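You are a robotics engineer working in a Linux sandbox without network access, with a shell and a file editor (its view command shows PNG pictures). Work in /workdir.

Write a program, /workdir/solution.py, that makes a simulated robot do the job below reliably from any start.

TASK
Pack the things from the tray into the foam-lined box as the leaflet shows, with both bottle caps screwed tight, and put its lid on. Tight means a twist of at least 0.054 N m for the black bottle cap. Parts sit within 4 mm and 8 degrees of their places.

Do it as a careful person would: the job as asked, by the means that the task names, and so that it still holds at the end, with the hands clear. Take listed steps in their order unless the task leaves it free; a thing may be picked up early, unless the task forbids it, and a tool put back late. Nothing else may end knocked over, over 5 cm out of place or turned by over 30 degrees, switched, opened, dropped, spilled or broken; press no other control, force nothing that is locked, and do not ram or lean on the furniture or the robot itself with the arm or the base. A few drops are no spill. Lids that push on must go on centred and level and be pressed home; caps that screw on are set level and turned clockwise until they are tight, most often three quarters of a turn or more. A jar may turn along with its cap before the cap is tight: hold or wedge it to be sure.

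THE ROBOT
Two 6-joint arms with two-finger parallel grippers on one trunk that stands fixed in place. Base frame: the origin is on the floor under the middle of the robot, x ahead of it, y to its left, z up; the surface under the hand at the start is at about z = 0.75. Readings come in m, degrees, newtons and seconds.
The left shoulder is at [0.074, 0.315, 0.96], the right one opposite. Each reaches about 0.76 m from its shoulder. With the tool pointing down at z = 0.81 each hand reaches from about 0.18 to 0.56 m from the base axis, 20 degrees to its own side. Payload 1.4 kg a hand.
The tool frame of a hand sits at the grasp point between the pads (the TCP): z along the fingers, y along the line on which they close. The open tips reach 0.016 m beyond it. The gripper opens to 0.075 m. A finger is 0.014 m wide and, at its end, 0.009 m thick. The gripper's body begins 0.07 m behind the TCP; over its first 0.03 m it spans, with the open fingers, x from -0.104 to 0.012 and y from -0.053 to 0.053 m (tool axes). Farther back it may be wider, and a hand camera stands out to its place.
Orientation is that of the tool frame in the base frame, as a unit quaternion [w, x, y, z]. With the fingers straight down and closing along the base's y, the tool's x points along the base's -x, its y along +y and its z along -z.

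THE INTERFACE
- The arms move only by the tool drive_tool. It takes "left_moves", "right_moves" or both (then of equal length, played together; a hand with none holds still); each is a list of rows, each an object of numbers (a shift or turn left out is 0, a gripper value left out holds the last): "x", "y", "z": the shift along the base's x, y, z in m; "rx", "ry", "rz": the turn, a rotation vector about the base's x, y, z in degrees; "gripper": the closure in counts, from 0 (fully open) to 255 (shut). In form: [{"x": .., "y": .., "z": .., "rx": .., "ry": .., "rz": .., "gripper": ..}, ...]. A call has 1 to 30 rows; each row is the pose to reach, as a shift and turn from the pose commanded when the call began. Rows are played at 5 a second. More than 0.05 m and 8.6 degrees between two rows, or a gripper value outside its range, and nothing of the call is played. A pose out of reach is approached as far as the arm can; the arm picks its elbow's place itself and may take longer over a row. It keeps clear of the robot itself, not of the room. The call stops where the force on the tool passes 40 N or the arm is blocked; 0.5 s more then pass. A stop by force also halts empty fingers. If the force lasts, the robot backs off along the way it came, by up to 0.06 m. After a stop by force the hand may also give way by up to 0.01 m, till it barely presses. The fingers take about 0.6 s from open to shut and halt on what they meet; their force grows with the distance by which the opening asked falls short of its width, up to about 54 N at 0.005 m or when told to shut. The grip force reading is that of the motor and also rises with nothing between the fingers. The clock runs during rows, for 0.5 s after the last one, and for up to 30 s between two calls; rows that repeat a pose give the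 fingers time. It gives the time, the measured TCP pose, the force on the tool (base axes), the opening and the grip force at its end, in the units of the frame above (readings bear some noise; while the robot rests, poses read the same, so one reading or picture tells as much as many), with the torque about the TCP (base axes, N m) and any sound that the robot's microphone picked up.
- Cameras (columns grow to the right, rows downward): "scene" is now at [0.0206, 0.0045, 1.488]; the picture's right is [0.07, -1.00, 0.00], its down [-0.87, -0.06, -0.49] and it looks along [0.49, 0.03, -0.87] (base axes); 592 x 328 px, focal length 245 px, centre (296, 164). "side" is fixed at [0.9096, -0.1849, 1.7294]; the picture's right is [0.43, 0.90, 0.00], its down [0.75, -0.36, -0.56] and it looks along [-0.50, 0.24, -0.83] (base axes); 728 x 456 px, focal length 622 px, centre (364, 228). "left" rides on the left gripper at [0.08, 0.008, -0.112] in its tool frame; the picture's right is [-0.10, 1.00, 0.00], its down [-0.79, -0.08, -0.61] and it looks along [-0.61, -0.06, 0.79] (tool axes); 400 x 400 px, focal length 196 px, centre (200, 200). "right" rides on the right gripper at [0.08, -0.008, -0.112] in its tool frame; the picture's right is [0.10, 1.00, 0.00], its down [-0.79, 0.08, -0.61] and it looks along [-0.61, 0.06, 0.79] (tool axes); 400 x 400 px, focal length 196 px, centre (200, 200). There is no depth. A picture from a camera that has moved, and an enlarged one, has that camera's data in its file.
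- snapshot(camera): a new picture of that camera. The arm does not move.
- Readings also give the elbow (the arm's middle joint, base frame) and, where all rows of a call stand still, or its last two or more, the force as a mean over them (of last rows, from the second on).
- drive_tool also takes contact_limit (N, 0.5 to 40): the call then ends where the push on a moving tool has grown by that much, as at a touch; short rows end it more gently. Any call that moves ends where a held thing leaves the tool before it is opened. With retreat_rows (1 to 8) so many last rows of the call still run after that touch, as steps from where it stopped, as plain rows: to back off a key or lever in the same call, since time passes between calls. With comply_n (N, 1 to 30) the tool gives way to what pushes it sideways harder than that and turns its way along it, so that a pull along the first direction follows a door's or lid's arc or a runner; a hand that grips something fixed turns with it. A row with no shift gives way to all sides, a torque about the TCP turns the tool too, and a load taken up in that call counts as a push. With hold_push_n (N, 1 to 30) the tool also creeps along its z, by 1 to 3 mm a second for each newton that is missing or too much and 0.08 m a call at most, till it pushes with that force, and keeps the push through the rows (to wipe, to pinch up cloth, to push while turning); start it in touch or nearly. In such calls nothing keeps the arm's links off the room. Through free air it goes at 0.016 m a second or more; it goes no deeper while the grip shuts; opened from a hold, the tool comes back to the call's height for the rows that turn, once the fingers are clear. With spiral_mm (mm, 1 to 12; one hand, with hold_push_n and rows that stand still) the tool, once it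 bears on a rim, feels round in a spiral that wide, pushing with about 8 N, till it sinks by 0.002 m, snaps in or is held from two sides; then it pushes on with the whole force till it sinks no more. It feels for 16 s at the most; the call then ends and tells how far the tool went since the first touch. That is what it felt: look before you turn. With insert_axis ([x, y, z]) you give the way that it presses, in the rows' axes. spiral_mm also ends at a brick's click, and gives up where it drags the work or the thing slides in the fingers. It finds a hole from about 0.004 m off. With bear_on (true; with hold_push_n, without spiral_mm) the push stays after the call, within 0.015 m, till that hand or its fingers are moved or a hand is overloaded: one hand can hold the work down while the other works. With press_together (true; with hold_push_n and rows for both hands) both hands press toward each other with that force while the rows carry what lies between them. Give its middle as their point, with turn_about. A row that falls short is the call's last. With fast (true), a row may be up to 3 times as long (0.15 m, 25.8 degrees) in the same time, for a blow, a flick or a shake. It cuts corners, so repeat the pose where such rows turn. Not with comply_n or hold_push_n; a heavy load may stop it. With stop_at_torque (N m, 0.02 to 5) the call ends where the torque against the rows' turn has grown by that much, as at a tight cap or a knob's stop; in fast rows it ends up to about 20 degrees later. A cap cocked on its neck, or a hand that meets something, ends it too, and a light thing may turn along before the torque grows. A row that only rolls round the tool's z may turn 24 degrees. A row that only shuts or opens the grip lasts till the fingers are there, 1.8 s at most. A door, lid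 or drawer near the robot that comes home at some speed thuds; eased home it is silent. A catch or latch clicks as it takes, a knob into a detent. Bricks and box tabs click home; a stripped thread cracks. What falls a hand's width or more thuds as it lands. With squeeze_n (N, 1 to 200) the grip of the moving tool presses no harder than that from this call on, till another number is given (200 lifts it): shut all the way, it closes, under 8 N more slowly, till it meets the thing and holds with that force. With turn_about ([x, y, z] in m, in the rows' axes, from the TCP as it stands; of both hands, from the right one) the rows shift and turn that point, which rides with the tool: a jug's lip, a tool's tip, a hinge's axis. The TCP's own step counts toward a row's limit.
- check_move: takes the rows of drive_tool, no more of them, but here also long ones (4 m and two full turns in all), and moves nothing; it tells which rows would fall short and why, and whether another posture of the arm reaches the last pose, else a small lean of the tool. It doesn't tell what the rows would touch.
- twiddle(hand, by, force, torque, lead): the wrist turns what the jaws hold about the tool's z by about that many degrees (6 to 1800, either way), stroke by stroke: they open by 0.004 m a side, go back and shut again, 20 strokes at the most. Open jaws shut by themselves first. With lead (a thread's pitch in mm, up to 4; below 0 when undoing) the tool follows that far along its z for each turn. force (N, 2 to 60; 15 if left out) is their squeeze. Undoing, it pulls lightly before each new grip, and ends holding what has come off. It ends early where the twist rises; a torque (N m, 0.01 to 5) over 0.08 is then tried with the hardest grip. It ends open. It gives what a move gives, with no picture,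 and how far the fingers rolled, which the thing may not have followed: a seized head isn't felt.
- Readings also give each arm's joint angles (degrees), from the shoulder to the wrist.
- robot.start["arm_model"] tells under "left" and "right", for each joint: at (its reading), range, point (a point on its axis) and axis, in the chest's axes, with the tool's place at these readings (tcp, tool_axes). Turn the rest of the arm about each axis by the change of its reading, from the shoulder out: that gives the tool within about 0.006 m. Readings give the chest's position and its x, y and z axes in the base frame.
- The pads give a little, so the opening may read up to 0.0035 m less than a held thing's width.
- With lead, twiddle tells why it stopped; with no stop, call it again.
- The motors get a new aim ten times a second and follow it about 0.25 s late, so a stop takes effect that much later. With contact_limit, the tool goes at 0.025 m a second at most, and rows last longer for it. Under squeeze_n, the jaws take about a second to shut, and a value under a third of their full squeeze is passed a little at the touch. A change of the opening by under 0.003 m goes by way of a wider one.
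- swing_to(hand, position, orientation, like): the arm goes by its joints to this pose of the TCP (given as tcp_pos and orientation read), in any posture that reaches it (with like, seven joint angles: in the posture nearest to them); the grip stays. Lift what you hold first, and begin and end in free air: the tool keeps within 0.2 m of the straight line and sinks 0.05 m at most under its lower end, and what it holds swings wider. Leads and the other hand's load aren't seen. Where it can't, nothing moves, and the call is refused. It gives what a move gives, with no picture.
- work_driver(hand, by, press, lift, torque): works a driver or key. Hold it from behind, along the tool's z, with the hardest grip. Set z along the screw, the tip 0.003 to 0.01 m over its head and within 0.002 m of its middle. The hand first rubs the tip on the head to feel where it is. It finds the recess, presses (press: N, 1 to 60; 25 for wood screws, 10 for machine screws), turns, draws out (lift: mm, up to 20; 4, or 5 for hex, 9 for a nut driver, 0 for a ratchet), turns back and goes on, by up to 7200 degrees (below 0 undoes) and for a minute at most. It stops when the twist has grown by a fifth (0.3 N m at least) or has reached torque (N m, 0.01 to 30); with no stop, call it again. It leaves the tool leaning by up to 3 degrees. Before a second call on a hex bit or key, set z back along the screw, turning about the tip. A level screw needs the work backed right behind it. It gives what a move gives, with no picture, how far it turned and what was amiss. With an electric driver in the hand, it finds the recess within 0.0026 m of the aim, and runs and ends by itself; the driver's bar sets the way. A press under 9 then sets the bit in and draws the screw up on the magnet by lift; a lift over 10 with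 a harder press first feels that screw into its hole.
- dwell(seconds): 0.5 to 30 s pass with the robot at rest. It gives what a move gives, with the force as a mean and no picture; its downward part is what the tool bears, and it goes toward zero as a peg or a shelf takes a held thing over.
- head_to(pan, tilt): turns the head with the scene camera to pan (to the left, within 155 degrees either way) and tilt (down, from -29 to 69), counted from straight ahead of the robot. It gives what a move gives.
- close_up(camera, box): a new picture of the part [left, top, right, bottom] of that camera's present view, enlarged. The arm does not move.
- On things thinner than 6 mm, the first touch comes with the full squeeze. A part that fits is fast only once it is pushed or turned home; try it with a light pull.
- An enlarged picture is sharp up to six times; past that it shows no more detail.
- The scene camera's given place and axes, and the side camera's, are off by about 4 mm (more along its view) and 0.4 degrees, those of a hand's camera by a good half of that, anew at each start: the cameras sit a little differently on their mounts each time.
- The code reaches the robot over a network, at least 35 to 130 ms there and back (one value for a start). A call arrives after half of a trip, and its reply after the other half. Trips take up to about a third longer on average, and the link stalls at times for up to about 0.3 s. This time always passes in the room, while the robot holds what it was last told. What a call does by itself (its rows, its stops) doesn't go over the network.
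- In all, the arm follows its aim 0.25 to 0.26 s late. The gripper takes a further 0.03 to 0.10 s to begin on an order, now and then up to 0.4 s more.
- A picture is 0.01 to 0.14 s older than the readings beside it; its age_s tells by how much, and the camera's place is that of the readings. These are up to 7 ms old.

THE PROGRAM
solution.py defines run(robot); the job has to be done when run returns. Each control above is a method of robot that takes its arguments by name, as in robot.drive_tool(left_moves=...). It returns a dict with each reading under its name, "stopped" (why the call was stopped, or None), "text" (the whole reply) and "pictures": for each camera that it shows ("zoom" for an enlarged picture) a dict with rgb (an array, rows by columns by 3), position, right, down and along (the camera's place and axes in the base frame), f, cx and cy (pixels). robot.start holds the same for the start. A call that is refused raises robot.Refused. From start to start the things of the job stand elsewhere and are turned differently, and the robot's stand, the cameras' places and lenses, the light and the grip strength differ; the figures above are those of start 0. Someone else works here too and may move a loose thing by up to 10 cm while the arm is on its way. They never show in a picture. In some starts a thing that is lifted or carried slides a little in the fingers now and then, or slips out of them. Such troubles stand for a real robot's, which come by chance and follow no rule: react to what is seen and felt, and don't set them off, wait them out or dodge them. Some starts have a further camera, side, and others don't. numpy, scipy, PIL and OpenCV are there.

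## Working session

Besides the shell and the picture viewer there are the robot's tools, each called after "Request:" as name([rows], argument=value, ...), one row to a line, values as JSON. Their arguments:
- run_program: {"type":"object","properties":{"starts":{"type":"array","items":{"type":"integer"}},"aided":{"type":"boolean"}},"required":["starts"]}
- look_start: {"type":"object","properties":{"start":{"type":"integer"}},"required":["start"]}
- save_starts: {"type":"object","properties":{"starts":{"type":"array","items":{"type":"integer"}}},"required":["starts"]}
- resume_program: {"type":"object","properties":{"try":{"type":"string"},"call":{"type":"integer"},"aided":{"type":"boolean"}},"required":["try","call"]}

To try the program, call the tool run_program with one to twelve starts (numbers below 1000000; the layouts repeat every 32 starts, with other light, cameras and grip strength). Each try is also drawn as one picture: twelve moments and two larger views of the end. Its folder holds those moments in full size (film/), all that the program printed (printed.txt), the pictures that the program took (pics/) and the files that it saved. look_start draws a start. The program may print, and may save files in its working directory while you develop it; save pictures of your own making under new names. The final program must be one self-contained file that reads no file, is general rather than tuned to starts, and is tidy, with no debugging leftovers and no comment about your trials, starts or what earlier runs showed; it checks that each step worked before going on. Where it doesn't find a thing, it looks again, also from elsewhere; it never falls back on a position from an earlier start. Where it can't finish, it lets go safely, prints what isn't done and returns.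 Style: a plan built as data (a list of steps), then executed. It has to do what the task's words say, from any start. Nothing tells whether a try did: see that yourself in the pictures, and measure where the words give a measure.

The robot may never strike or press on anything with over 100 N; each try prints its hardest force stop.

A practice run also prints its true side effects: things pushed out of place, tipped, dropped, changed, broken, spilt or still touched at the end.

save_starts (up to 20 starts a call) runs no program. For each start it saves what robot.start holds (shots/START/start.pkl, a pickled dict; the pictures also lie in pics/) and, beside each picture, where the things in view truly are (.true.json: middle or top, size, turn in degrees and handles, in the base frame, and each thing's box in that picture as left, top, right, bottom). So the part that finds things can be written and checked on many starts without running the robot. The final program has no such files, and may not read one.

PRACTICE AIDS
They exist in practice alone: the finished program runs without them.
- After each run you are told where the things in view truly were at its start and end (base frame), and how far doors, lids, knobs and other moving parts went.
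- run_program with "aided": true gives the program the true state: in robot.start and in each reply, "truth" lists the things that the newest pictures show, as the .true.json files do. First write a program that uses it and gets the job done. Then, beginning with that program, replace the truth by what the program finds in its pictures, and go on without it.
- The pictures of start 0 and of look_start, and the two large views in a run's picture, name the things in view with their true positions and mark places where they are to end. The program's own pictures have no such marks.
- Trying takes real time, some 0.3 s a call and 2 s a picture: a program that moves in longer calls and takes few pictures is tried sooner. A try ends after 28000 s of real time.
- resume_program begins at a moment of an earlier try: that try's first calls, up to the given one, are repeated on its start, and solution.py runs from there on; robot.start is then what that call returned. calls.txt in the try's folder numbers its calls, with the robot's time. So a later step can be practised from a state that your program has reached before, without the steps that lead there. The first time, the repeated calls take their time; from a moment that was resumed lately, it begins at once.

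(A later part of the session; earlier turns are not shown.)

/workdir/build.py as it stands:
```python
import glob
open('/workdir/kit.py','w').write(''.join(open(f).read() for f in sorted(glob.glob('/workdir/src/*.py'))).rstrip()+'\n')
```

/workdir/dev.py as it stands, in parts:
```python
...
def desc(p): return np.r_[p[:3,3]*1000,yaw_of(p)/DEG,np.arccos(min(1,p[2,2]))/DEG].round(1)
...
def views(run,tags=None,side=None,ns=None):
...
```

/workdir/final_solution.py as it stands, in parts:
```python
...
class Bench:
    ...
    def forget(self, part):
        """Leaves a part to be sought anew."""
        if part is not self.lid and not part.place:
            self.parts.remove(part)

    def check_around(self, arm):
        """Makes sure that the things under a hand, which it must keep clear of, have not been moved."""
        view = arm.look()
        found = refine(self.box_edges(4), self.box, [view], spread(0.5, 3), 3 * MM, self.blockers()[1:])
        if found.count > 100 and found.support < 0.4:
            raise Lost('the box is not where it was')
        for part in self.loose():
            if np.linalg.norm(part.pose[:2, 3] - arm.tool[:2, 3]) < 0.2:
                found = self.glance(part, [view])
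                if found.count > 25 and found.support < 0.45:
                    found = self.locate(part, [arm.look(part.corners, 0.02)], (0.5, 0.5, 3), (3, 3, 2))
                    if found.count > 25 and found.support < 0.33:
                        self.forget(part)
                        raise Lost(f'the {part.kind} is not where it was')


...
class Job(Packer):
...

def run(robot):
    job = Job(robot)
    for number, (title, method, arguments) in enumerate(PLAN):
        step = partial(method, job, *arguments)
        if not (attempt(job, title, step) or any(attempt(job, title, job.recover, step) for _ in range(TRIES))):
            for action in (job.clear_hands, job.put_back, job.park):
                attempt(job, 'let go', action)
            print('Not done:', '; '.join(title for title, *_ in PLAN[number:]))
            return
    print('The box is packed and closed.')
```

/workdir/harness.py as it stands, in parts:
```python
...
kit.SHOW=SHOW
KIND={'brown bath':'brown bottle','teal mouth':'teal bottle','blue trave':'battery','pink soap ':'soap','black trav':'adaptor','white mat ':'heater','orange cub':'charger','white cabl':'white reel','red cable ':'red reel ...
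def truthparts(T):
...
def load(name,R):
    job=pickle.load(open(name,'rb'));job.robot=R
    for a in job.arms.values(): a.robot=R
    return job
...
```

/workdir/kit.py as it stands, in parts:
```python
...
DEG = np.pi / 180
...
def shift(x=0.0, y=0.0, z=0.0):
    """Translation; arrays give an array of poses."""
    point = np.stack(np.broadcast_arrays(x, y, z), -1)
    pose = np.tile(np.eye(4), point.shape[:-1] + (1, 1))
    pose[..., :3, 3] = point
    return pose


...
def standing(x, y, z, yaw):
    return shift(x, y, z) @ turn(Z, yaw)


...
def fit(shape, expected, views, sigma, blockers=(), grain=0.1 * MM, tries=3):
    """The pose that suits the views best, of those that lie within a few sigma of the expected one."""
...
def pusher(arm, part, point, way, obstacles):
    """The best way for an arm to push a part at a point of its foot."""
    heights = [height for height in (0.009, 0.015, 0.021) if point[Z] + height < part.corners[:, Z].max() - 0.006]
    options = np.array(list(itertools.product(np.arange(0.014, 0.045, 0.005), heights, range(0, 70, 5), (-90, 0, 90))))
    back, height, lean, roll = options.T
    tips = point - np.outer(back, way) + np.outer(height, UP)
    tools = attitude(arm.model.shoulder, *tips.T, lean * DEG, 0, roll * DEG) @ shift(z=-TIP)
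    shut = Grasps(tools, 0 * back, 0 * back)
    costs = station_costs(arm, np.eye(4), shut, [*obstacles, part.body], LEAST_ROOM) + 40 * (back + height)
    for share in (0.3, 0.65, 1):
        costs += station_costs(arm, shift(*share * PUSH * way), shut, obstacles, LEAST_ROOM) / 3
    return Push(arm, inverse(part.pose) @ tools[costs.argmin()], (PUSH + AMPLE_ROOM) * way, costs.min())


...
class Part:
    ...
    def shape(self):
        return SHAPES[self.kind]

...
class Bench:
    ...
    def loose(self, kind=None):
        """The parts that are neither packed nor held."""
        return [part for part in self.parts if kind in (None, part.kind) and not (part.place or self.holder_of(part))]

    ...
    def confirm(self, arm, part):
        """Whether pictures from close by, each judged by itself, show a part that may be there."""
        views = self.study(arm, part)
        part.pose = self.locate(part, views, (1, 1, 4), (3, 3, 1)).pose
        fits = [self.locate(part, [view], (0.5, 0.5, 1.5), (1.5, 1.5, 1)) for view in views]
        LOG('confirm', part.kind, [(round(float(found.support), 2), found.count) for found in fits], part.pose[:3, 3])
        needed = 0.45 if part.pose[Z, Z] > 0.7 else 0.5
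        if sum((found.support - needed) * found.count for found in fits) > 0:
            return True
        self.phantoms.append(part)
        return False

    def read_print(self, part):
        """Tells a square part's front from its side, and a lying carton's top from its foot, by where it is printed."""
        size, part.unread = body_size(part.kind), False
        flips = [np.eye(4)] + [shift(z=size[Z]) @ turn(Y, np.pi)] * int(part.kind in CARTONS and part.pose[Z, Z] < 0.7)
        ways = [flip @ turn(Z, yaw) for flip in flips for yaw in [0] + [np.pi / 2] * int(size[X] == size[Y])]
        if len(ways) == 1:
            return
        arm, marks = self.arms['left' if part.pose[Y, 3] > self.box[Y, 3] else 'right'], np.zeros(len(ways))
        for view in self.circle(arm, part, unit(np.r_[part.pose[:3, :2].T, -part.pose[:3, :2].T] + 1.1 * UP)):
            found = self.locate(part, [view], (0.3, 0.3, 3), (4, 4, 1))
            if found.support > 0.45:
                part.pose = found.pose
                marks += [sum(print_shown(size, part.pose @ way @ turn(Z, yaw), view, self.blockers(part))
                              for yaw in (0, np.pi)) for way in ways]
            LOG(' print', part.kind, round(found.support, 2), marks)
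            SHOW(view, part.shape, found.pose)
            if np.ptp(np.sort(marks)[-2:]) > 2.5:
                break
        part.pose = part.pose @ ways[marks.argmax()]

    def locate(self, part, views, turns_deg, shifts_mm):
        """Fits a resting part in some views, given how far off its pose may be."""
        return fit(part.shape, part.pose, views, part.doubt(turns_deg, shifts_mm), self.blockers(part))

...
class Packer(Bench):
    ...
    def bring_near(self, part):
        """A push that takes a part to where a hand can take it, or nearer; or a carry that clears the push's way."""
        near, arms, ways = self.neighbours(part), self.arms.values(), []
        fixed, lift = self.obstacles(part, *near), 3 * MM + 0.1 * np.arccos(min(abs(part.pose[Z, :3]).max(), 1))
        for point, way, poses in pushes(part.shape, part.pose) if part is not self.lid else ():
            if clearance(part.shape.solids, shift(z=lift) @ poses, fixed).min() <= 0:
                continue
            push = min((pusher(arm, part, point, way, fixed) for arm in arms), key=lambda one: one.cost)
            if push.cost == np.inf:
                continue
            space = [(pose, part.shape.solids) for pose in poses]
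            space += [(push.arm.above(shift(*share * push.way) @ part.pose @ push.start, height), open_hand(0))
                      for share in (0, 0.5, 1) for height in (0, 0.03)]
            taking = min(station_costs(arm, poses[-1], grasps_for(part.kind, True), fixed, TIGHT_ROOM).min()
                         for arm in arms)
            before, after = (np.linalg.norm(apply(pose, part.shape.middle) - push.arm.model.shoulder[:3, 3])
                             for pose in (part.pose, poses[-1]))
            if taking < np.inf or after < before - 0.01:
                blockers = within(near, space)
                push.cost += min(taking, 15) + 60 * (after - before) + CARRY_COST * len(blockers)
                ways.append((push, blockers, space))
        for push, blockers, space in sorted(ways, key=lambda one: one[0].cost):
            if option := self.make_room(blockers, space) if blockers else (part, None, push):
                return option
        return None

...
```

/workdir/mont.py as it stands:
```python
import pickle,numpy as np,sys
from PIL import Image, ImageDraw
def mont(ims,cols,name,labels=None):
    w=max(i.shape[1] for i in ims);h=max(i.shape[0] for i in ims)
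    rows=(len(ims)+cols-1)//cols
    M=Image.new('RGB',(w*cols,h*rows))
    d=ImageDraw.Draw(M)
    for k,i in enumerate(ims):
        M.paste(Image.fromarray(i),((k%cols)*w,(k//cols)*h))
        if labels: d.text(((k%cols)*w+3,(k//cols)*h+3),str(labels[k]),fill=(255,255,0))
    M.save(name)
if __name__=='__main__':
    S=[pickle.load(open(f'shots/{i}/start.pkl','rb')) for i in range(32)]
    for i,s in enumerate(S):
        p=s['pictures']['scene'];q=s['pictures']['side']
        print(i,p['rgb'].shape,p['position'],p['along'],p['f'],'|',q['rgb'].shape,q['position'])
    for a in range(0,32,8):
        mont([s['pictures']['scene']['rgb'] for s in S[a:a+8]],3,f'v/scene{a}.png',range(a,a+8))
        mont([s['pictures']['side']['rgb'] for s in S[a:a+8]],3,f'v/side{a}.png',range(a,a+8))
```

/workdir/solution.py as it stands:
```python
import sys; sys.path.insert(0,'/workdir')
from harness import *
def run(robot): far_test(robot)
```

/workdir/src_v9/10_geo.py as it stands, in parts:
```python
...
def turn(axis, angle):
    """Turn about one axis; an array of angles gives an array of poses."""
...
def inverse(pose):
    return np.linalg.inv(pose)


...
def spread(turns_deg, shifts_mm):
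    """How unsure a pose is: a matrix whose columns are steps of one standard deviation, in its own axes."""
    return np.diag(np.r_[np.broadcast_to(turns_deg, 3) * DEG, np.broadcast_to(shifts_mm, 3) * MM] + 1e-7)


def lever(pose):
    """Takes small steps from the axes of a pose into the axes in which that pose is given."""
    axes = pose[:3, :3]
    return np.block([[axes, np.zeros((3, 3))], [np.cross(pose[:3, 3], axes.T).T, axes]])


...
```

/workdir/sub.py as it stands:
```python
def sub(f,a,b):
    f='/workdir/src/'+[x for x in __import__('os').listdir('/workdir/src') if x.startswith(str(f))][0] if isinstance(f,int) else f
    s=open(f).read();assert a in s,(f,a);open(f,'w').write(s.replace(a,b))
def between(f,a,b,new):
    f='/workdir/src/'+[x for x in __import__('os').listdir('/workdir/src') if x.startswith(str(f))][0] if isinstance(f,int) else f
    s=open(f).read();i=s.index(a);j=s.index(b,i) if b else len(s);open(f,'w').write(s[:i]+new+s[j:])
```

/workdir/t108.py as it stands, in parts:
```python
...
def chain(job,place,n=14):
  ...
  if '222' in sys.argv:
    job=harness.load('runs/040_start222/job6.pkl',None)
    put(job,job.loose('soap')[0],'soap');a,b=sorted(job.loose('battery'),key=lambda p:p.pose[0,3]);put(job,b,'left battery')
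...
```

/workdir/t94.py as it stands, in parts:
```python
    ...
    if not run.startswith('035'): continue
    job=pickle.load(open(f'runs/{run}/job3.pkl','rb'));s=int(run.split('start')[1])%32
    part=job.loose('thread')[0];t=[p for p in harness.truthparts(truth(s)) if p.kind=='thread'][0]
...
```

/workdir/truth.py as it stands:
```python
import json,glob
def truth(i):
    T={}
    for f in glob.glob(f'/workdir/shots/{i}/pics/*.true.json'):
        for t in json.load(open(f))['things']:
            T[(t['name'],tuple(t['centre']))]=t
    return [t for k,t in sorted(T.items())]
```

View /workdir/v/a.png

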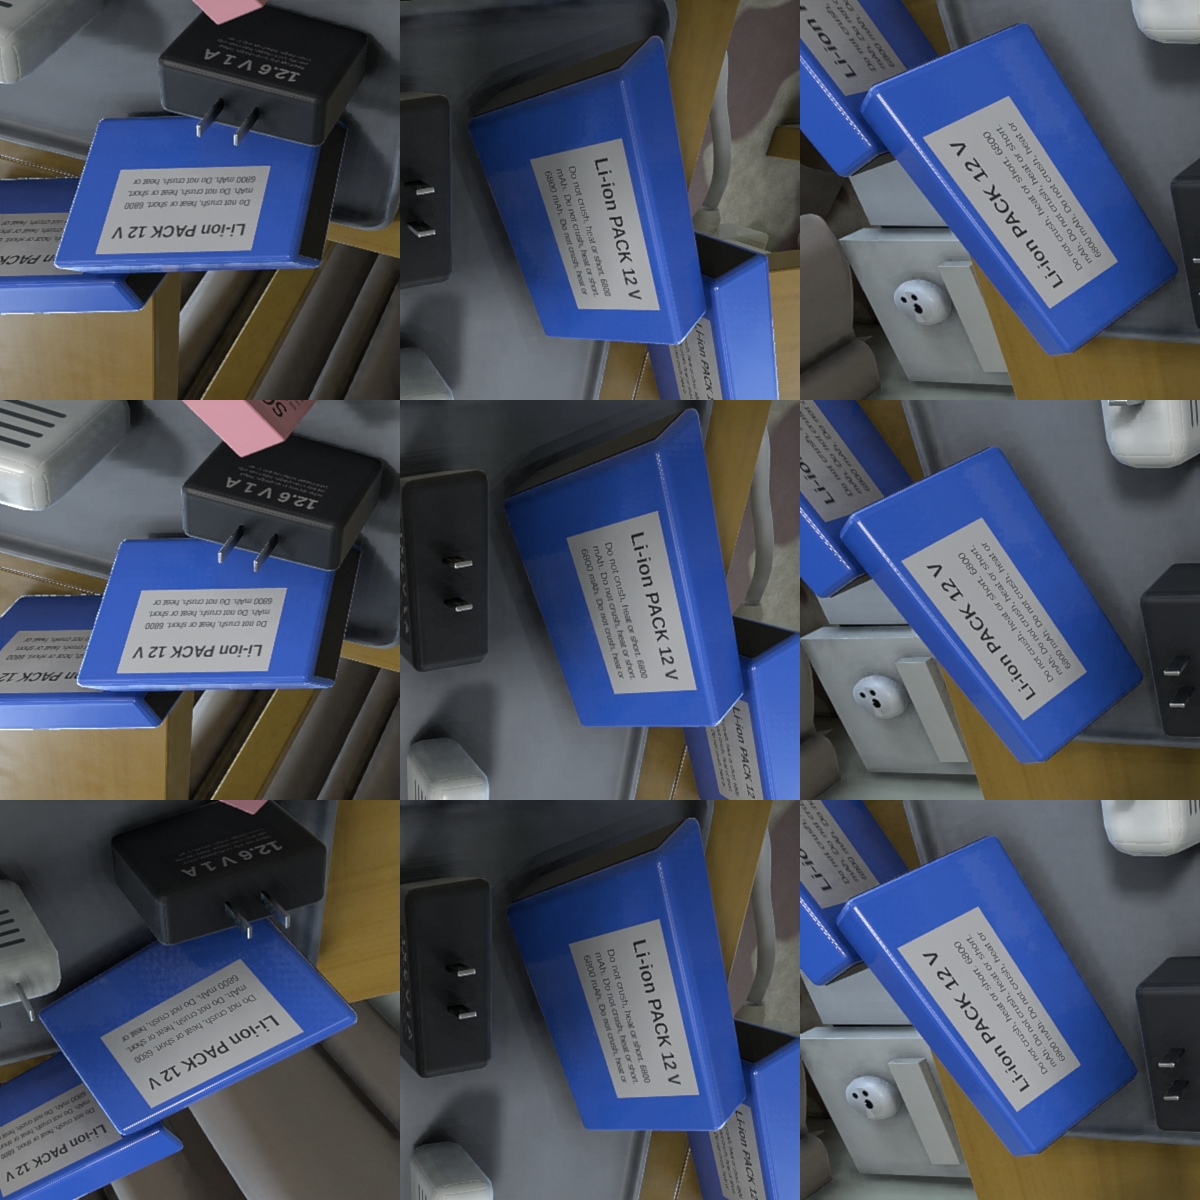

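```bash
cd /workdir; cat > t109.py <<'E'
from dev import *
import harness
job=harness.load('runs/041_start94/job3.pkl',None)
for p in job.parts:
    if p.kind!='lid' and p.pose[0,3]<.7: p.pose=shift(.012,.001)@p.pose
job.tray=shift(.012,.001)@job.tray
job.parts=[p for p in job.parts if p.kind!='battery' or p.pose[0,3]>.7]
V=views('041_start94',ns=list(range(142,156))+list(range(328,335))+list(range(419,426)))
for i,xy in zip((0,3,6,9),((.694,.353),(.681,.346),(.679,.349),(.68,.347))):
  vs=V[i:i+3]
  for yaw in (92,100):
   for sig in (((1,1,4),(3,3,1)),((4,4,4),(4,4,2)),((8,8,5),(6,6,3))):
    b=Part('battery',standing(*xy,.7535,yaw*DEG))
    f=job.locate(b,vs,*sig);b.pose=f.pose
    print(i,yaw,sig,round(f.support,2),desc(f.pose),[round(float(job.locate(b,[v],(.5,.5,1.5),(1.5,1.5,1)).support),2) for v in vs])
E
python t109.py
```

```text
0 92 ((1, 1, 4), (3, 3, 1)) 0.26 [694.3 353.  752.7  90.9   0.2] [0.3, 0.23, 0.3]
0 92 ((4, 4, 4), (4, 4, 2)) 0.27 [696.3 349.9 753.2  92.4   3.6] [0.3, 0.24, 0.31]
0 92 ((8, 8, 5), (6, 6, 3)) 0.29 [687.5 345.1 755.  102.5  15.7] [0.31, 0.27, 0.31]
0 100 ((1, 1, 4), (3, 3, 1)) 0.24 [695.9 352.7 753.7  98.8   0.6] [0.28, 0.2, 0.26]
0 100 ((4, 4, 4), (4, 4, 2)) 0.28 [692.4 346.5 752.9 102.6   6.5] [0.33, 0.23, 0.31]
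0 100 ((8, 8, 5), (6, 6, 3)) 0.31 [694.2 346.3 751.1 109.1   6.4] [0.35, 0.3, 0.44]
3 92 ((1, 1, 4), (3, 3, 1)) 0.21 [680.6 344.5 753.7  95.3   0.2] [0.25, 0.17, 0.22]
3 92 ((4, 4, 4), (4, 4, 2)) 0.21 [681.  344.5 751.7  92.6   2.3] [0.25, 0.17, 0.25]
3 92 ((8, 8, 5), (6, 6, 3)) 0.27 [680.3 343.4 753.8  99.9  14.4] [0.3, 0.24, 0.32]
3 100 ((1, 1, 4), (3, 3, 1)) 0.22 [681.6 344.1 753.3  99.8   0. ] [0.26, 0.2, 0.23]
3 100 ((4, 4, 4), (4, 4, 2)) 0.23 [680.1 344.2 752.9 102.9   3.1] [0.26, 0.22, 0.24]
3 100 ((8, 8, 5), (6, 6, 3)) 0.26 [687.  345.4 755.3 103.6  18.5] [0.32, 0.23, 0.25]
6 92 ((1, 1, 4), (3, 3, 1)) 0.24 [678.4 345.  752.9  91.2   0.6] [0.31, 0.2, 0.21]
6 92 ((4, 4, 4), (4, 4, 2)) 0.25 [676.4 343.  751.5  94.    4. ] [0.34, 0.18, 0.27]
6 92 ((8, 8, 5), (6, 6, 3)) 0.27 [683.5 344.5 751.3  99.3  12.1] [0.44, 0.22, 0.31]
6 100 ((1, 1, 4), (3, 3, 1)) 0.26 [683.3 345.7 753.3 105.1   0. ] [0.4, 0.22, 0.26]
6 100 ((4, 4, 4), (4, 4, 2)) 0.31 [682.7 343.3 752.3 109.5   5.2] [0.45, 0.27, 0.42]
6 100 ((8, 8, 5), (6, 6, 3)) 0.31 [682.  343.4 752.9 110.2   4.3] [0.45, 0.26, 0.47]
9 92 ((1, 1, 4), (3, 3, 1)) 0.23 [680.6 346.1 753.3  92.6   0.3] [0.32, 0.18, 0.21]
9 92 ((4, 4, 4), (4, 4, 2)) 0.26 [681.4 344.5 754.   91.7   4.5] [0.37, 0.17, 0.28]
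9 92 ((8, 8, 5), (6, 6, 3)) 0.26 [683.1 344.6 754.   90.4   5.3] [0.36, 0.2, 0.28]
9 100 ((1, 1, 4), (3, 3, 1)) 0.3 [682.9 344.8 754.6 112.5   0.9] [0.48, 0.25, 0.37]
9 100 ((4, 4, 4), (4, 4, 2)) 0.31 [683.7 344.6 754.5 108.9   3.1] [0.49, 0.26, 0.33]
9 100 ((8, 8, 5), (6, 6, 3)) 0.33 [681.  343.9 752.8 114.1   6. ] [0.57, 0.41, 0.49]
```

```bash
cd /workdir; cat > t109.py <<'E'
from dev import *
import harness
job=harness.load('runs/041_start94/job3.pkl',None)
for p in job.parts:
    if p.kind!='lid' and p.pose[0,3]<.7: p.pose=shift(.012,.001)@p.pose
job.tray=shift(.012,.001)@job.tray
job.parts=[p for p in job.parts if p.kind!='battery' or p.pose[0,3]>.7]
V=views('041_start94',ns=list(range(142,156))+list(range(328,335))+list(range(419,426)))
for i,xy in zip((0,3,6,9),((.694,.353),(.681,.346),(.679,.349),(.68,.347))):
  vs=V[i:i+3]
  for yaw in (115,125):
   for sig in (((1,1,4),(3,3,1)),((4,4,4),(4,4,2)),((8,8,5),(6,6,3))):
    b=Part('battery',standing(*xy,.7535,yaw*DEG))
    out=[]
    for k in range(3):
        f=job.locate(b,vs,*sig);b.pose=f.pose;out.append(round(float(f.support),2))
    print(i,yaw,sig,out,desc(f.pose),[round(float(job.locate(b,[v],(.5,.5,1.5),(1.5,1.5,1)).support),2) for v in vs])
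E
python t109.py
```

```text
0 115 ((1, 1, 4), (3, 3, 1)) [0.31, 0.31, 0.31] [693.3 352.2 752.8 117.    1.7] [0.37, 0.44, 0.44]
0 115 ((4, 4, 4), (4, 4, 2)) [0.33, 0.33, 0.34] [689.7 350.7 752.8 117.6   5.6] [0.32, 0.33, 0.45]
0 115 ((8, 8, 5), (6, 6, 3)) [0.31, 0.33, 0.32] [701.4 351.3 750.2 119.3   5.7] [0.33, 0.3, 0.45]
0 125 ((1, 1, 4), (3, 3, 1)) [0.28, 0.28, 0.29] [695.9 352.5 752.6 122.3   0.9] [0.31, 0.3, 0.5]
0 125 ((4, 4, 4), (4, 4, 2)) [0.28, 0.32, 0.33] [691.  349.1 752.7 117.    5.1] [0.33, 0.31, 0.44]
0 125 ((8, 8, 5), (6, 6, 3)) [0.3, 0.34, 0.37] [683.2 341.6 752.3 119.9  17.2] [0.51, 0.38, 0.33]
3 115 ((1, 1, 4), (3, 3, 1)) [0.31, 0.32, 0.31] [684.2 345.5 753.1 116.7   1.7] [0.34, 0.34, 0.42]
3 115 ((4, 4, 4), (4, 4, 2)) [0.34, 0.34, 0.34] [680.5 342.7 753.3 114.9   7.3] [0.38, 0.44, 0.42]
3 115 ((8, 8, 5), (6, 6, 3)) [0.62, 0.75, 0.75] [675.3 342.  757.3 117.2  29.3] [0.95, 0.81, 0.91]
3 125 ((1, 1, 4), (3, 3, 1)) [0.3, 0.31, 0.32] [684.3 345.3 753.2 117.1   1.5] [0.34, 0.33, 0.42]
3 125 ((4, 4, 4), (4, 4, 2)) [0.34, 0.33, 0.34] [683.  343.9 753.1 114.8   5. ] [0.4, 0.35, 0.49]
3 125 ((8, 8, 5), (6, 6, 3)) [0.36, 0.75, 0.75] [675.3 342.  757.3 117.2  29.3] [0.95, 0.83, 0.91]
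6 115 ((1, 1, 4), (3, 3, 1)) [0.36, 0.36, 0.35] [684.7 346.9 755.4 117.    0.3] [0.58, 0.29, 0.31]
6 115 ((4, 4, 4), (4, 4, 2)) [0.44, 0.44, 0.44] [679.1 344.1 753.1 117.4   6.2] [0.62, 0.43, 0.41]
6 115 ((8, 8, 5), (6, 6, 3)) [0.39, 0.76, 0.78] [675.7 342.4 755.7 117.7  29.4] [0.9, 0.82, 0.91]
6 125 ((1, 1, 4), (3, 3, 1)) [0.36, 0.41, 0.42] [682.2 345.5 752.3 117.3   3.2] [0.55, 0.36, 0.42]
6 125 ((4, 4, 4), (4, 4, 2)) [0.4, 0.44, 0.42] [679.3 344.2 752.9 116.5   6.4] [0.6, 0.4, 0.41]
6 125 ((8, 8, 5), (6, 6, 3)) [0.44, 0.77, 0.79] [675.2 342.5 756.8 117.5  29.2] [0.94, 0.81, 0.91]
9 115 ((1, 1, 4), (3, 3, 1)) [0.35, 0.35, 0.36] [681.6 345.1 754.8 117.2   0.4] [0.57, 0.3, 0.4]
9 115 ((4, 4, 4), (4, 4, 2)) [0.39, 0.39, 0.4] [681.7 345.9 752.  118.1   5.2] [0.63, 0.36, 0.43]
9 115 ((8, 8, 5), (6, 6, 3)) [0.37, 0.52, 0.58] [675.7 341.6 756.2 117.2  29.3] [0.92, 0.82, 0.91]
9 125 ((1, 1, 4), (3, 3, 1)) [0.34, 0.36, 0.38] [685.  347.5 751.1 118.2   1.9] [0.53, 0.34, 0.43]
9 125 ((4, 4, 4), (4, 4, 2)) [0.38, 0.41, 0.4] [681.9 347.8 751.1 119.6   5.4] [0.58, 0.35, 0.45]
9 125 ((8, 8, 5), (6, 6, 3)) [0.4, 0.45, 0.63] [674.4 342.1 759.4 117.5  28.7] [0.93, 0.83, 0.91]
```

```bash
cd /workdir; cp -r src src_v10; cat > ed.py <<'E'
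from sub import *
sub(75,"            if taking < np.inf or after < before - 0.01:\n","            if after < before + (0.005 if taking < np.inf else -0.01):\n")
sub(60,"""    options = np.array(list(itertools.product(np.arange(0.014, 0.045, 0.005), heights, range(0, 70, 5), (-90, 0, 90))))
    back, height, lean, roll = options.T
""","""    options = itertools.product(np.arange(0.014, 0.045, 0.005), heights, range(0, 70, 5), range(-90, 91, 45))
    back, height, lean, roll = np.array(list(options)).T
""")
sub(70,"""        part.pose = self.locate(part, views, (1, 1, 4), (3, 3, 1)).pose
        fits =""","""        found = self.locate(part, views, (1, 1, 4), (3, 3, 1))
        if found.support < 0.6 and (leaning := self.leaning(part, views)).support > max(found.support + 0.15, 0.55):
            found = leaning
        part.pose = found.pose
        fits =""")
sub(70,"""    def read_print(self, part):""","""    def leaning(self, part, views):
        \"\"\"The best fit of a part that leans on something.\"\"\"
        middle, level = shift(*part.shape.middle), np.argsort(abs(part.pose[Z, :3]))[:2]
        sigma, blockers = lever(middle) @ spread(6, 4), self.blockers(part)
        poses = [part.pose @ middle @ turn(axis, angle * DEG) @ inverse(middle)
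                 for axis in level for angle in (-35, -22, -10, 10, 22, 35)]
        found = max((fit(part.shape, pose, views, sigma, blockers) for pose in poses), key=lambda one: one.support)
        return fit(part.shape, found.pose, views, sigma / 2, blockers)

    def read_print(self, part):""")
E
python ed.py; python build.py; grep -n "def lever" -A12 src/10_geo.py; grep -n "def spread" -A8 src/10_geo.py
cat > t109.py <<'E'
from dev import *
import harness
job=harness.load('runs/041_start94/job3.pkl',None)
for p in job.parts:
    if p.kind!='lid' and p.pose[0,3]<.7: p.pose=shift(.012,.001)@p.pose
job.tray=shift(.012,.001)@job.tray
job.parts=[p for p in job.parts if p.kind!='battery' or p.pose[0,3]>.7]
V=views('041_start94',ns=list(range(142,156))+list(range(328,335))+list(range(419,426)))
for i,xy in zip((0,3,6,9),((.694,.353),(.681,.346),(.679,.349),(.68,.347))):
  vs=V[i:i+3]
  for yaw in (112,122):
    b=Part('battery',standing(*xy,.7535,yaw*DEG));t0=time.process_time()
    f=job.leaning(b,vs);b.pose=f.pose
    print(i,yaw,round(f.support,2),desc(f.pose),[round(float(job.locate(b,[v],(.5,.5,1.5),(1.5,1.5,1)).support),2) for v in vs],round(time.process_time()-t0))
b.pose=job.leaning(Part('battery',standing(.681,.346,.7535,117*DEG)),V[3:6]).pose
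job.parts.append(b)
import t108
o=[p for p in job.parts if p.kind=='battery' and p is not b][0]
t108.chain(job,'left battery');t108.chain(job,'right battery')
E
python t109.py
```

```text
107:def lever(pose):
108-    """Takes small steps from the axes of a pose into the axes in which that pose is given."""
109-    axes = pose[:3, :3]
110-    return np.block([[axes, np.zeros((3, 3))], [np.cross(pose[:3, 3], axes.T).T, axes]])
111-
112-
113-# ---------------------------------------------------------------- kinematics
114-
115-SHOULDER = {'left': shift(0.06, 0.3, 0.96), 'right': shift(0.06, -0.3, 0.96)}
116-POINT_DOWN = turn(Y, np.pi)
117-JOINT_AXES = (Z, Y, Y, Y, X, Z)
118-LINKS = (shift(0.02), shift(z=0.264), shift(0.245, 0, 0.06), shift(z=-0.074), shift(),
119-         shift(-0.044, 0, -0.1663) @ POINT_DOWN)
102:def spread(turns_deg, shifts_mm):
103-    """How unsure a pose is: a matrix whose columns are steps of one standard deviation, in its own axes."""
104-    return np.diag(np.r_[np.broadcast_to(turns_deg, 3) * DEG, np.broadcast_to(shifts_mm, 3) * MM] + 1e-7)
105-
106-
107-def lever(pose):
108-    """Takes small steps from the axes of a pose into the axes in which that pose is given."""
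109-    axes = pose[:3, :3]
110-    return np.block([[axes, np.zeros((3, 3))], [np.cross(pose[:3, 3], axes.T).T, axes]])
0 112 0.76 [675.6 341.4 756.9 117.4  29.4] [0.92, 0.83, 0.88] 5
0 122 0.76 [675.6 341.3 756.9 117.4  29.4] [0.92, 0.83, 0.91] 5
3 112 0.74 [675.3 342.  757.3 117.2  29.3] [0.94, 0.8, 0.9] 5
3 122 0.74 [675.4 342.  757.2 117.2  29.2] [0.95, 0.83, 0.91] 6
6 112 0.78 [675.7 342.4 755.6 117.7  29.4] [0.93, 0.78, 0.91] 5
6 122 0.78 [675.7 342.4 755.7 117.7  29.4] [0.93, 0.8, 0.91] 6
9 112 0.63 [674.  342.4 760.4 117.8  28.5] [0.92, 0.82, 0.88] 7
9 122 0.63 [674.4 342.2 759.4 117.6  28.6] [0.93, 0.83, 0.91] 5
   adaptor None left  cost 5.5 slant 30.0 tilt 0 elbow -33 tip [-0.  -5.  21.3] [513.9 293.9 754.   15.    0. ] 12s
   battery left battery left ~ cost 11.9 slant 57.2 tilt 40 elbow -49 tip [-7.8 -6.7 39.2] [615.4 344.  754.  135.    0. ] 3s
   battery left battery left  cost 6.3 slant 45.0 tilt 0 elbow -27 tip [-7.1  0.  42.9] final 2s
   heater None left  cost 7.6 slant 60.0 tilt 0 elbow 17 tip [ 0.   2.9 43.5] [ 422.1 -298.5  778.    44.2    0. ] 13s
   teal bottle None left ~ cost 5.4 slant 31.5 tilt 10 elbow -35 tip [-6.1 -1.7 25.6] [441.3 368.9 754.  150.    0. ] 16s
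  push battery left cost 17.1 [0.715 0.278 0.785] slant 45 tilt 45 [-0.027  0.052 -0.   ] -> [0.667 0.394 0.786] turn 0 9s
   battery right battery left ~ cost 6.8 slant 60.1 tilt 9 elbow -41 tip [-5.7 -6.9 46.4] [615.4 269.  754.  120.    0. ] 16s
   battery right battery left  cost 6.0 slant 45.0 tilt 0 elbow -36 tip [-2.1  0.  49.9] final 3s
```

```bash
cd /workdir; cat > t110.py <<'E'
from dev import *
import harness,t108
for run in ('041_start94','041_start158','040_start222'):
    job=harness.load(f'runs/{run}/job3.pkl',None)
    print(run,[desc(p.pose) for p in job.parts if p.pose[0,3]>.66],desc(job.tray))
    for k in ('teal bottle','brown bottle','soap'): t108.put(job,job.loose(k)[0],k)
    t108.chain(job,'left battery');t108.chain(job,'right battery')
E
python t110.py; python final.py -l
```

```text
041_start94 [array([756.9, 286.1, 749.8, 123. ,   0.1]), array([671. , 337.6, 753.3,  90.8,   0. ]), array([768.7, 172.4, 749.1,  -1.7,   0. ])] [545.4 268.  750.    0.    0. ]
   battery left battery left ~ cost 10.4 slant 35.5 tilt 20 elbow -47 tip [-3.7 -2.4 43.6] [516.4 255.4 754.  105.    0. ] 5s
   battery left battery left  cost 4.2 slant 15.0 tilt 0 elbow -21 tip [-2.6  0.  40.3] final 2s
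   battery right battery left ~ cost 9.3 slant 57.3 tilt 40 elbow -50 tip [-8.9 -3.5 40.5] [516.4 255.4 754.   90.    0. ] 2s
   battery right battery left  cost 6.0 slant 45.0 tilt 0 elbow -28 tip [-2.1 -0.  49.9] final 1s
041_start158 [array([667.9, 337. , 754.9,  90.1,   0.1]), array([754.5, 285.4, 750. , 123.1,   0. ]), array([765.7, 171.4, 749.8,  -1.9,   0. ])] [540.9 267.1 750.    0.5   0. ]
   battery left battery left ~ cost 10.1 slant 30.1 tilt -30 elbow -43 tip [-0.  -3.3 46.7] final 4s
   battery right battery left ~ cost 9.5 slant 57.2 tilt 40 elbow -52 tip [-8.9 -3.5 40.5] [512.  254.4 754.   90.5   0. ] 3s
   battery right battery left  cost 6.0 slant 45.0 tilt 0 elbow -27 tip [-2.1  0.  49.9] final 1s
040_start222 [array([676.9, 332.2, 753.6,  90.4,   0. ]), array([763.3, 280.7, 749.7, 123. ,   0.1]), array([775.2, 167. , 749. ,  -2. ,   0. ])] [551.1 263.2 750.    0.    0. ]
   battery left battery left ~ cost 10.4 slant 30.0 tilt -30 elbow -43 tip [ 0.  -3.3 46.7] final 4s
   battery right battery left ~ cost 9.4 slant 57.2 tilt 40 elbow -51 tip [-8.9 -3.5 40.5] [522.1 250.7 754.   90.    0. ] 3s
   battery right battery left  cost 5.9 slant 45.0 tilt 0 elbow -28 tip [-2.1  0.  49.9] final 1s
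never used: []
undefined: []
2447 lines; over 120: 0
```

```bash
cd /workdir; cat > ed.py <<'E'
from sub import *
sub(70,"""                    if found.count > 25 and found.support < 0.33:
                        self.forget(part)""","""                    if found.count > 40 and found.support > 0.62:
                        part.pose = found.pose
                    elif found.count > 25 and found.support < 0.33:
                        self.forget(part)""")
E
python ed.py; python build.py; python final.py -l; cp final_solution.py solution.py; python -c "
import solution; print(len(solution.PLAN))"; grep -n "LOG\|SHOW\|# dev\|open(\|pickle" solution.py; sed -n 1,60p solution.py
```

```text
never used: []
undefined: []
2449 lines; over 120: 0
13
"""Packs the travel kit as its leaflet shows and closes the box.

The cameras find the box, the tray, the lid and every part by fitting shape models to
edges in the pictures. Each arm is first calibrated against the box. A planner picks
grasps, and resting places where a part has to change hands or be stood up.
Lengths are in metres and angles in radians, unless a name or a comment says otherwise.
"""
import itertools
from collections import Counter
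from contextlib import contextmanager
from dataclasses import dataclass
from functools import cache, partial

import cv2
import numpy as np
from scipy.ndimage import maximum_filter
from scipy.spatial import ConvexHull
from scipy.spatial.transform import Rotation

MM = 1e-3
DEG = np.pi / 180
X, Y, Z = 0, 1, 2
UP = np.array([0, 0, 1])
TABLE_Z = 0.75


class Trouble(Exception):
    """A step did not work."""


class Lost(Trouble):
    """Something is not where it was."""


# ---------------------------------------------------------------- poses (4 x 4 matrices)

def turn(axis, angle):
    """Turn about one axis; an array of angles gives an array of poses."""
    angle = np.asarray(angle, float)
    pose = np.zeros(angle.shape + (4, 4))
    i, j = (axis + 1) % 3, (axis + 2) % 3
    pose[..., axis, axis] = pose[..., 3, 3] = 1
    pose[..., i, i] = pose[..., j, j] = np.cos(angle)
    pose[..., j, i] = np.sin(angle)
    pose[..., i, j] = -np.sin(angle)
    return pose


def shift(x=0.0, y=0.0, z=0.0):
    """Translation; arrays give an array of poses."""
    point = np.stack(np.broadcast_arrays(x, y, z), -1)
    pose = np.tile(np.eye(4), point.shape[:-1] + (1, 1))
    pose[..., :3, 3] = point
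    return pose


def to_pose(step):
    """Pose from a rotation vector and a translation."""
    pose = shift(*step[3:])
    pose[:3, :3] = Rotation.from_rotvec(step[:3]).as_matrix()
```

```bash
cd /workdir; cat src/55_move.py src/50_arm.py; cat src/99_dev.py
```

```text
CALMING_ROWS = 5    # after a long move the hand sways on for a moment, though its readings stand still


def attitude(shoulder, x, y, z, lean, sideways, roll):
    """Tool poses at these points, leaning away from the shoulder and to the side, and rolled."""
    bearing = np.arctan2(y - shoulder[1, 3], x - shoulder[0, 3])
    return shift(x, y, z) @ turn(Z, bearing) @ turn(Y, -lean) @ turn(X, sideways) @ turn(Z, roll) @ POINT_DOWN


def subdivide(waypoints, pace=1.0):
    """Joint angles along straight legs between the waypoints, in steps that one row can take."""
    path = []
    for a, b in zip(waypoints, waypoints[1:]):
        steps = np.diff(forward(np.linspace(a, b, 21)), axis=0)
        shifts = np.linalg.norm(steps[:, :3, 3], axis=1).max() / 0.042
        turns = np.linalg.norm(steps[:, :3, :3], axis=(1, 2)).max() / np.sqrt(2) / (7.4 * DEG)
        path += list(np.linspace(a, b, int(20 * max(shifts, turns) / pace) + 2)[1:])


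class Arm:
    """Moves one arm to true poses and takes pictures with its camera."""

    def __init__(self, robot, side):
        self.robot, self.side = robot, side
        self.lens = robot.start['pictures'][side]
        self.model = ArmModel(side, inverse(read_pose(robot.start, side)) @ camera_pose(self.lens))
        self.aim = self.joints = read_joints(robot.start, side)
        self.heading = np.zeros(6)
        self.droop = np.zeros(6)        # what is added to the aim to bear the load
        self.rest = np.array([55 if side == 'left' else -55, 4, 14, -33, 0, 0]) * DEG
        self.part = self.held = None    # what the hand carries, and its pose in the tool's frame
        self.taken = []                 # the poses in that frame at which it may have been taken
        self.mishaps = []               # tool poses at which something went wrong
        self.read(robot.start)

    def read(self, reply):
        motors, self.reading = read_joints(reply, self.side), read_pose(reply, self.side)
        self.joints = np.clip(self.joints, motors - PLAY, motors + PLAY)
        self.opening = reply[self.side + '_opening']
        self.force = np.array(reply[self.side + '_ft_force'])  # dev
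        self.torque = np.array(reply[self.side + '_ft_torque'])  # dev
        self.text = reply['text']  # dev

    @property
    def tool(self):
        return self.model.tool(self.joints)

    @property
    def load(self):
        """The pose and the solids of the part in the hand."""
        return self.tool @ self.held, self.part.shape.solids

    @property
    def empty(self):
        """Whether the shut fingers have nothing between them."""
        return self.opening < 0.0012

    @contextmanager
    def trying(self, tool):
        """Remembers a tool pose if there is trouble at it, so that others are preferred from then on."""
        try:
            yield
        except Lost:
            raise
        except Trouble:
            self.mishaps.append(tool)
            raise

    def shyness(self, tools):
        """What tool poses cost for being like those at which there was trouble."""
        return sum(3 * np.exp(-((tools - tool)[..., :3, :] ** 2).sum(-2) @ [8, 8, 8, 2000]) for tool in self.mishaps)

    def hand(self):
        return hand_solids(round(self.opening / MM))

    def send(self, rows, opening=None, **options):
        """Plays rows of shifts and turns; gives the reason if the arm was stopped."""
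        rows = [dict(zip(('x', 'y', 'z', 'rx', 'ry', 'rz'), map(float, row))) for row in rows]
        if opening is not None:
            rows[0]['gripper'] = float(np.clip(255 * (1 - opening / WIDEST), 0, 255))
        reply = self.robot.drive_tool(**{self.side + '_moves': rows}, **options)
        self.read(reply)
        return reply['stopped'] or ('out of reach' if 'out of reach' in reply['text'] else None)

    def drive(self, path, opening=None, gain=0.7, **options):
        """Takes the joints through the rows of a path; gives the reason if the arm was stopped.

        Each aim is set ahead by the joints' friction and play. By the gain, what is still missed goes into later aims.
        """
        if np.isnan(path).any():
            raise Trouble(f'the {self.side} arm cannot reach that far')
        for first in range(0, len(path), 26):
            part, headings = np.array(path[first:first + 26]), [self.heading]
            for step in np.diff([self.joints, *part], axis=0):
                headings.append(np.clip(headings[-1] + step / (0.12 * DEG), -1, 1))
            aims = part + (FRICTION + PLAY) * headings[1:]
            before, poses = forward(self.aim + self.droop), forward(subdivide([self.aim, *aims], 1.13) + self.droop)
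            turns = to_step(poses @ inverse(before))[:, :3] / DEG
            stopped = self.send(np.c_[poses[:, :3, 3] - before[:3, 3], turns], opening, **options)
            if stopped:
                self.aim, self.heading, self.droop = self.joints, np.zeros(6), np.zeros(6)
                return stopped
            miss = gain * (self.joints - part[-1])
            self.aim, self.heading, self.droop = aims[-1] + miss, headings[-1], (self.droop - miss) * bool(self.part)
        return None

    def settle(self, tool, tolerance):
        """Corrects the arm until the tool is at a pose, asking less the longer it takes; tells whether it got there."""
        for slack in (1, 1, 1, 1.2, 1.4, 1.7, 2, 2.5, 3):
            distance, angle = gap(self.tool, tool)
            if distance + 0.05 * angle < slack * tolerance:
                return True
            self.drive(subdivide([self.joints, self.model.joints(tool)]), gain=0.6)
        return gap(self.tool, tool)[0] < 4 * tolerance

    def grip(self, opening, squeeze=200):
        self.send([np.zeros(6)], opening, squeeze_n=squeeze)

    def column(self, tool, height, step=0.02, **options):
        """Goes straight up or down to some height above a tool pose, and at once onto that line."""
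        now = self.tool[2, 3] - tool[2, 3]
        heights = np.linspace(now, height, int(abs(height - now) / step) + 2)[1:]
        path = self.model.joints(self.above(tool, np.r_[heights, height]))
        return self.drive(subdivide([self.joints, *path]), **options)

    def ease(self, tool, *heights):
        """Steps down toward a tool pose; tells whether the way was free.

        As no joint has to turn back, the hand keeps well to its line.
        """
        for height in heights:
            way = self.tool[Z, 3] - tool[Z, 3] - height
            if way > 0.0015:
                self.column(tool, height, max(way / 3.5, 0.0015), gain=0.6)
            if self.tool[Z, 3] - tool[Z, 3] - height > 0.015:
                return False
        return True

    def rise(self):
        """Goes straight up from where the hand has worked, slowly at first."""
        tool = self.tool
        self.column(tool, 0.025, 0.01)
        self.column(tool, LIFT)
        self.settle(self.above(tool, LIFT), 0.004)

    def room(self, tools, obstacles, enough=0.03):
        """The clearance of the hand and its load at each of the tool poses."""
        room = clearance(self.hand(), tools, obstacles, enough)
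        if self.part:
            room = np.minimum(room, clearance(self.part.shape.solids, tools @ self.held, obstacles, enough))
        return room

    def above(self, tools, height):
        """The tool poses raised by some height; where that is out of reach, leaning out just enough."""
        tools = shift(z=height) @ tools
        bearing = np.arctan2(*(tools[..., :2, 3] - self.model.shoulder[:2, 3]).T[::-1])
        pivot = shift(*tools[..., :3, 3].T) @ turn(Z, bearing)
        result = tools
        for lean in np.arange(1, 250 * np.max(height), 1.5) * DEG:
            short = (self.model.leeway(result, slice(1, 4)) < 3 * DEG) & (lean < 250 * DEG * np.asarray(height))
            if not short.any():
                break
            result = np.where(short[..., None, None], pivot @ turn(Y, -lean) @ inverse(pivot) @ tools, result)
        return result

    def raised(self, joints, level):
        """Joint angles that lift the tool to some level, if it is lower and that can be reached."""
        tool = self.model.tool(joints)
        tool = self.above(tool, max(level - tool[2, 3], 0))
        return self.model.joints(tool) if self.model.leeway(tool) > 0 else joints

    def travel(self, goal, obstacles, opening=None, margin=0.02):
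        """Goes to a tool pose, or to given joint angles, by a way that is clear."""
        start, end = self.joints, goal if goal.ndim == 1 else self.model.joints(goal)
        if np.isnan(end).any():
            raise Trouble('a pose is out of reach')
        ends = self.model.tool(np.array([start, end]))
        tucked = [np.r_[joints[0], self.rest[1:5], joints[5]] for joints in (start, end)]
        ways = [[]]
        for height in (0.89, 0.92, 0.96):
            up, over = self.raised(start, height), self.raised(end, height)
            ways += [[up], [over], [up, over]]
        ways += [[up, tucked[0], over], [up, tucked[1], over], [up, *tucked, over]]
        rooms = self.room(ends, obstacles)
        for slope, way in itertools.product((0.15, 0), ways):
            tools = self.model.tool(subdivide([start, *way, end], 0.4))
            needed = 0.8 * rooms - 1 * MM + slope * np.linalg.norm(tools[:, None, :3, 3] - ends[:, :3, 3], axis=2)
            if (self.room(tools, obstacles, margin) >= np.minimum(needed.min(1), margin)).all():
                stopped = self.drive(subdivide([start, *way, *[end] * (1 + CALMING_ROWS)]), opening)
                if stopped and gap(self.tool, ends[1])[0] > (0.03 if stopped == 'out of reach' else 0.01):
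                    raise Trouble(f'the {self.side} arm was stopped: {stopped}')
                return
        raise Trouble(f'the {self.side} arm has no clear way')

    def look(self, points=None, border=0.01):
        """A picture from the hand's camera, taken at rest; with points, enlarged to show them and a border."""
        for attempt in range(3):
            if attempt:
                self.send([np.zeros(6)])
            pose = self.tool @ self.model.camera_in_tool()
            if points is None:
                picture = self.robot.snapshot(camera=self.side)['pictures'][self.side]
            else:
                box = self.frame(pose, points, border)
                picture = self.robot.close_up(camera=self.side, box=box)['pictures']['zoom']
            if gap(self.reading, camera_pose(picture) @ inverse(self.model.mount))[0] < 2.2 * MM:
                break
        return View(picture, pose, [(self.tool, self.hand()[:10])])

    def frame(self, camera, points, border):
        whole = View(self.lens, camera)
        width = whole.rgb.shape[1]
        pixels = whole.project(points).clip(0, width)
        distance = np.linalg.norm(np.mean(points, 0) - camera[:3, 3])
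        size = int(np.clip(np.ptp(pixels, axis=0).max() + 2 * border * whole.focal / distance, width / 5, width))
        left, top = np.clip((pixels.min(0) + pixels.max(0) - size) / 2, 0, width - size).astype(int).tolist()
        return [left, top, left + size, top + size]

    def vantage(self, points, angles, heights, obstacles, margin, leeway, weights=1.0, directions=(UP,)):
        """A tool pose of a given lean, sideways lean and roll that shows the points from one of the directions."""
        middle = points.mean(0)
        offsets = np.arange(-0.33, 0.331, 0.03)
        x, y, z = (axis.ravel() for axis in np.meshgrid(middle[0] + offsets, middle[1] + offsets, heights))
        tools = attitude(self.model.shoulder, x, y, z, *(np.array(angles) * DEG))
        wrists = apply(tools, (-0.044, 0, -0.1663))[:, 0]
        ahead = np.linalg.norm(wrists[:, :2] - self.model.shoulder[:2, 3], axis=1) > 0.2
        tools = tools[(self.model.leeway(tools) > leeway) & ahead & (np.minimum(x, wrists[:, 0]) > 0.18)]
        cameras = tools @ self.model.camera_in_tool()
        local = apply(inverse(cameras), points)
        u, v = abs(local[..., 0] / local[..., 2]), local[..., 1] / local[..., 2]
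        free = np.min([0.95 - u, v + 0.95, 0.35 - v, u - v - 0.2, local[..., 2]], 0)
        distance = np.linalg.norm(local, axis=2)
        facing = ((cameras[:, None, :3, 3] - points) @ np.transpose(directions)).max(2) / distance
        score = (np.clip(free / 0.15, 0, 1) * facing ** 2 / np.sqrt(distance) * weights).sum(1)
        best = np.argsort(-score)[:200]
        clear = best[(score[best] > 0) & (self.room(tools[best], obstacles, margin) >= margin)]
        return tools[clear[0]] if len(clear) else None


# ---------------------------------------------------------------- the arms

# An arm's errors: the zero of each joint, the pose of its base, that of its camera, and each joint's sag under load.
OFFSET, BASE, MOUNT, SAG = slice(0, 6), slice(6, 12), slice(12, 18), slice(18, 24)
USUAL_ERRORS = np.r_[np.zeros(7), -0.7, np.zeros(10), 0, 0.05, 0.09, 0.35, 1.08, 0] * DEG
ERROR_SIGMA = np.r_[np.array([0.7, 0.7, 1, 4, 3, 4]) * DEG, np.diag(spread(0.4, (15, 6, 6))),
                    np.diag(spread(0.25, 2.5)), np.array([0.01, 0.04, 0.06, 0.25, 0.25, 0.1]) * DEG]
PICTURE_SIGMA = spread(0.08, 0.4)
PLAY = np.array([0.095, 0.045, 0.025, 0.025, 0.025, 0.065]) * DEG   # by which a link trails its motor
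FRICTION = np.array([0.11, 0.23, 0.18, 0.16, 0.12, 0.18]) * DEG     # by which a motor trails its aim


class ArmModel:
    """Where the tool and its camera truly are at given joint readings."""

    def __init__(self, side, mount):
        self.shoulder, self.mount = SHOULDER[side], mount
        self.errors = USUAL_ERRORS.copy()
        self.sightings = []

    def tool(self, joints, errors=None):
        errors = self.errors if errors is None else errors
        true = joints + errors[OFFSET] + errors[SAG] * weight_torques(joints)
        return self.shoulder @ to_pose(errors[BASE]) @ forward(true)

    def camera_in_tool(self, errors=None):
        return self.mount @ to_pose((self.errors if errors is None else errors)[MOUNT])

    def joints(self, tool):
        """The readings at which the tool is truly at these poses."""
        joints = backward(inverse(self.shoulder @ to_pose(self.errors[BASE])) @ tool) - self.errors[OFFSET]
        return joints - self.errors[SAG] * weight_torques(joints)

    def leeway(self, tool, which=slice(0, 6)):
        """The angle by which the joints stay inside their limits; negative where a pose can't be reached.

        The elbow has to stay bent, both as it is read and as it is without the shift of the base.
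        """
        true = backward(inverse(self.shoulder @ to_pose(self.errors[BASE])) @ tool)
        low, high = true - np.maximum(self.errors[OFFSET], 0), true - np.minimum(self.errors[OFFSET], 0)
        limits = np.minimum(low - JOINT_LOW, JOINT_HIGH - high)[..., which].min(-1)
        elbow = np.minimum(low[..., 2], backward(inverse(self.shoulder) @ tool)[..., 2] + 10 * DEG)
        bend = np.maximum((elbow + 60 * DEG) / 2, (elbow + 66 * DEG) / 6)
        return np.nan_to_num(np.min([limits, bend, low[..., 1] + 32 * DEG], 0), nan=-1.0)

    def learn(self, joints, camera, found, landmark):
        """Takes in a fit of a landmark, seen by a camera that was thought to be at the given pose."""
        seen = inverse(camera) @ found.pose
        shake = lever(inverse(seen)) @ PICTURE_SIGMA
        noise = shake @ shake.T + inverse(found.information + inverse(spread(20, 100) ** 2))
        self.sightings.append((joints, seen, np.linalg.cholesky(inverse(noise)).T, landmark))

    def solve(self):
        """Fits the errors to all sightings and gives each one's misfit, in standard deviations."""
        joints, seen, weights, landmarks = map(np.array, zip(*self.sightings))

        def misfit(errors):
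            camera = self.tool(joints, errors) @ self.camera_in_tool(errors)
            return (weights @ to_step(inverse(camera @ seen) @ landmarks)[..., None])[..., 0]

        for _ in range(6):
            residual = misfit(self.errors)
            slopes = np.stack([(misfit(self.errors + 1e-6 * e) - residual) / 1e-6 for e in np.eye(24)], -1)
            size = np.sqrt((residual ** 2).mean(1))
            trust = np.repeat(1 / (1 + (size / max(2, 2 * np.median(size))) ** 2) ** 2, 6)
            slopes = slopes.reshape(-1, 24)
            covariance = inverse(slopes.T * trust @ slopes + np.diag(ERROR_SIGMA ** -2))
            pull = slopes.T * trust @ residual.ravel() + (self.errors - USUAL_ERRORS) / ERROR_SIGMA ** 2
            self.errors = self.errors - covariance @ pull
        return size


def read_pose(reply, side):
    w, x, y, z = reply[side + '_orientation']
    pose = shift(*reply[side + '_tcp_pos'])
    pose[:3, :3] = Rotation.from_quat([x, y, z, w]).as_matrix()
    return pose


def read_joints(reply, side):
    joints = backward(inverse(SHOULDER[side]) @ read_pose(reply, side))
    if np.isnan(joints).any():
        q, sign = reply[side + '_joint angles'], 1 if side == 'left' else -1
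        joints = np.array([-sign * q[0], q[1], q[3] - 90, q[4] - 90, sign * (q[5] - 90), sign * q[6]]) * DEG
    return joints


def LOG(*words):
    pass


def SHOW(*words):
    pass


def D(a, b):
    step = to_step(inverse(a) @ b)
    return '[%.1f %.1f %.1f | %.1f %.1f %.1f]' % (*step[3:] / MM, *step[:3] / DEG)


def TEXT(text):
    return [line for line in text.split('\n') if not line.startswith(('left_', 'right_', 'chest', 't:', 'right joints', 'left joints'))]


def WHERE(trouble):
    import traceback
    return '<'.join(f'{f.name}:{f.lineno}' for f in traceback.extract_tb(trouble.__traceback__)[::-1][:5])
```

```bash
cd /workdir; cat > ed.py <<'E'
from sub import *
sub(80,"""def run(robot):
    job = Job(robot)""","""def run(robot):
    cv2.setNumThreads(1)
    job = Job(robot)""")
E
python ed.py; python build.py; python final.py -l; cp final_solution.py solution.py; cp solution.py sol_042.py; df -h /workdir | tail -1; du -sh runs
```

```text
never used: []
undefined: []
2450 lines; over 120: 0
/dev/vda        252G  4.9G   77G   7% /
3.3G	runs
```

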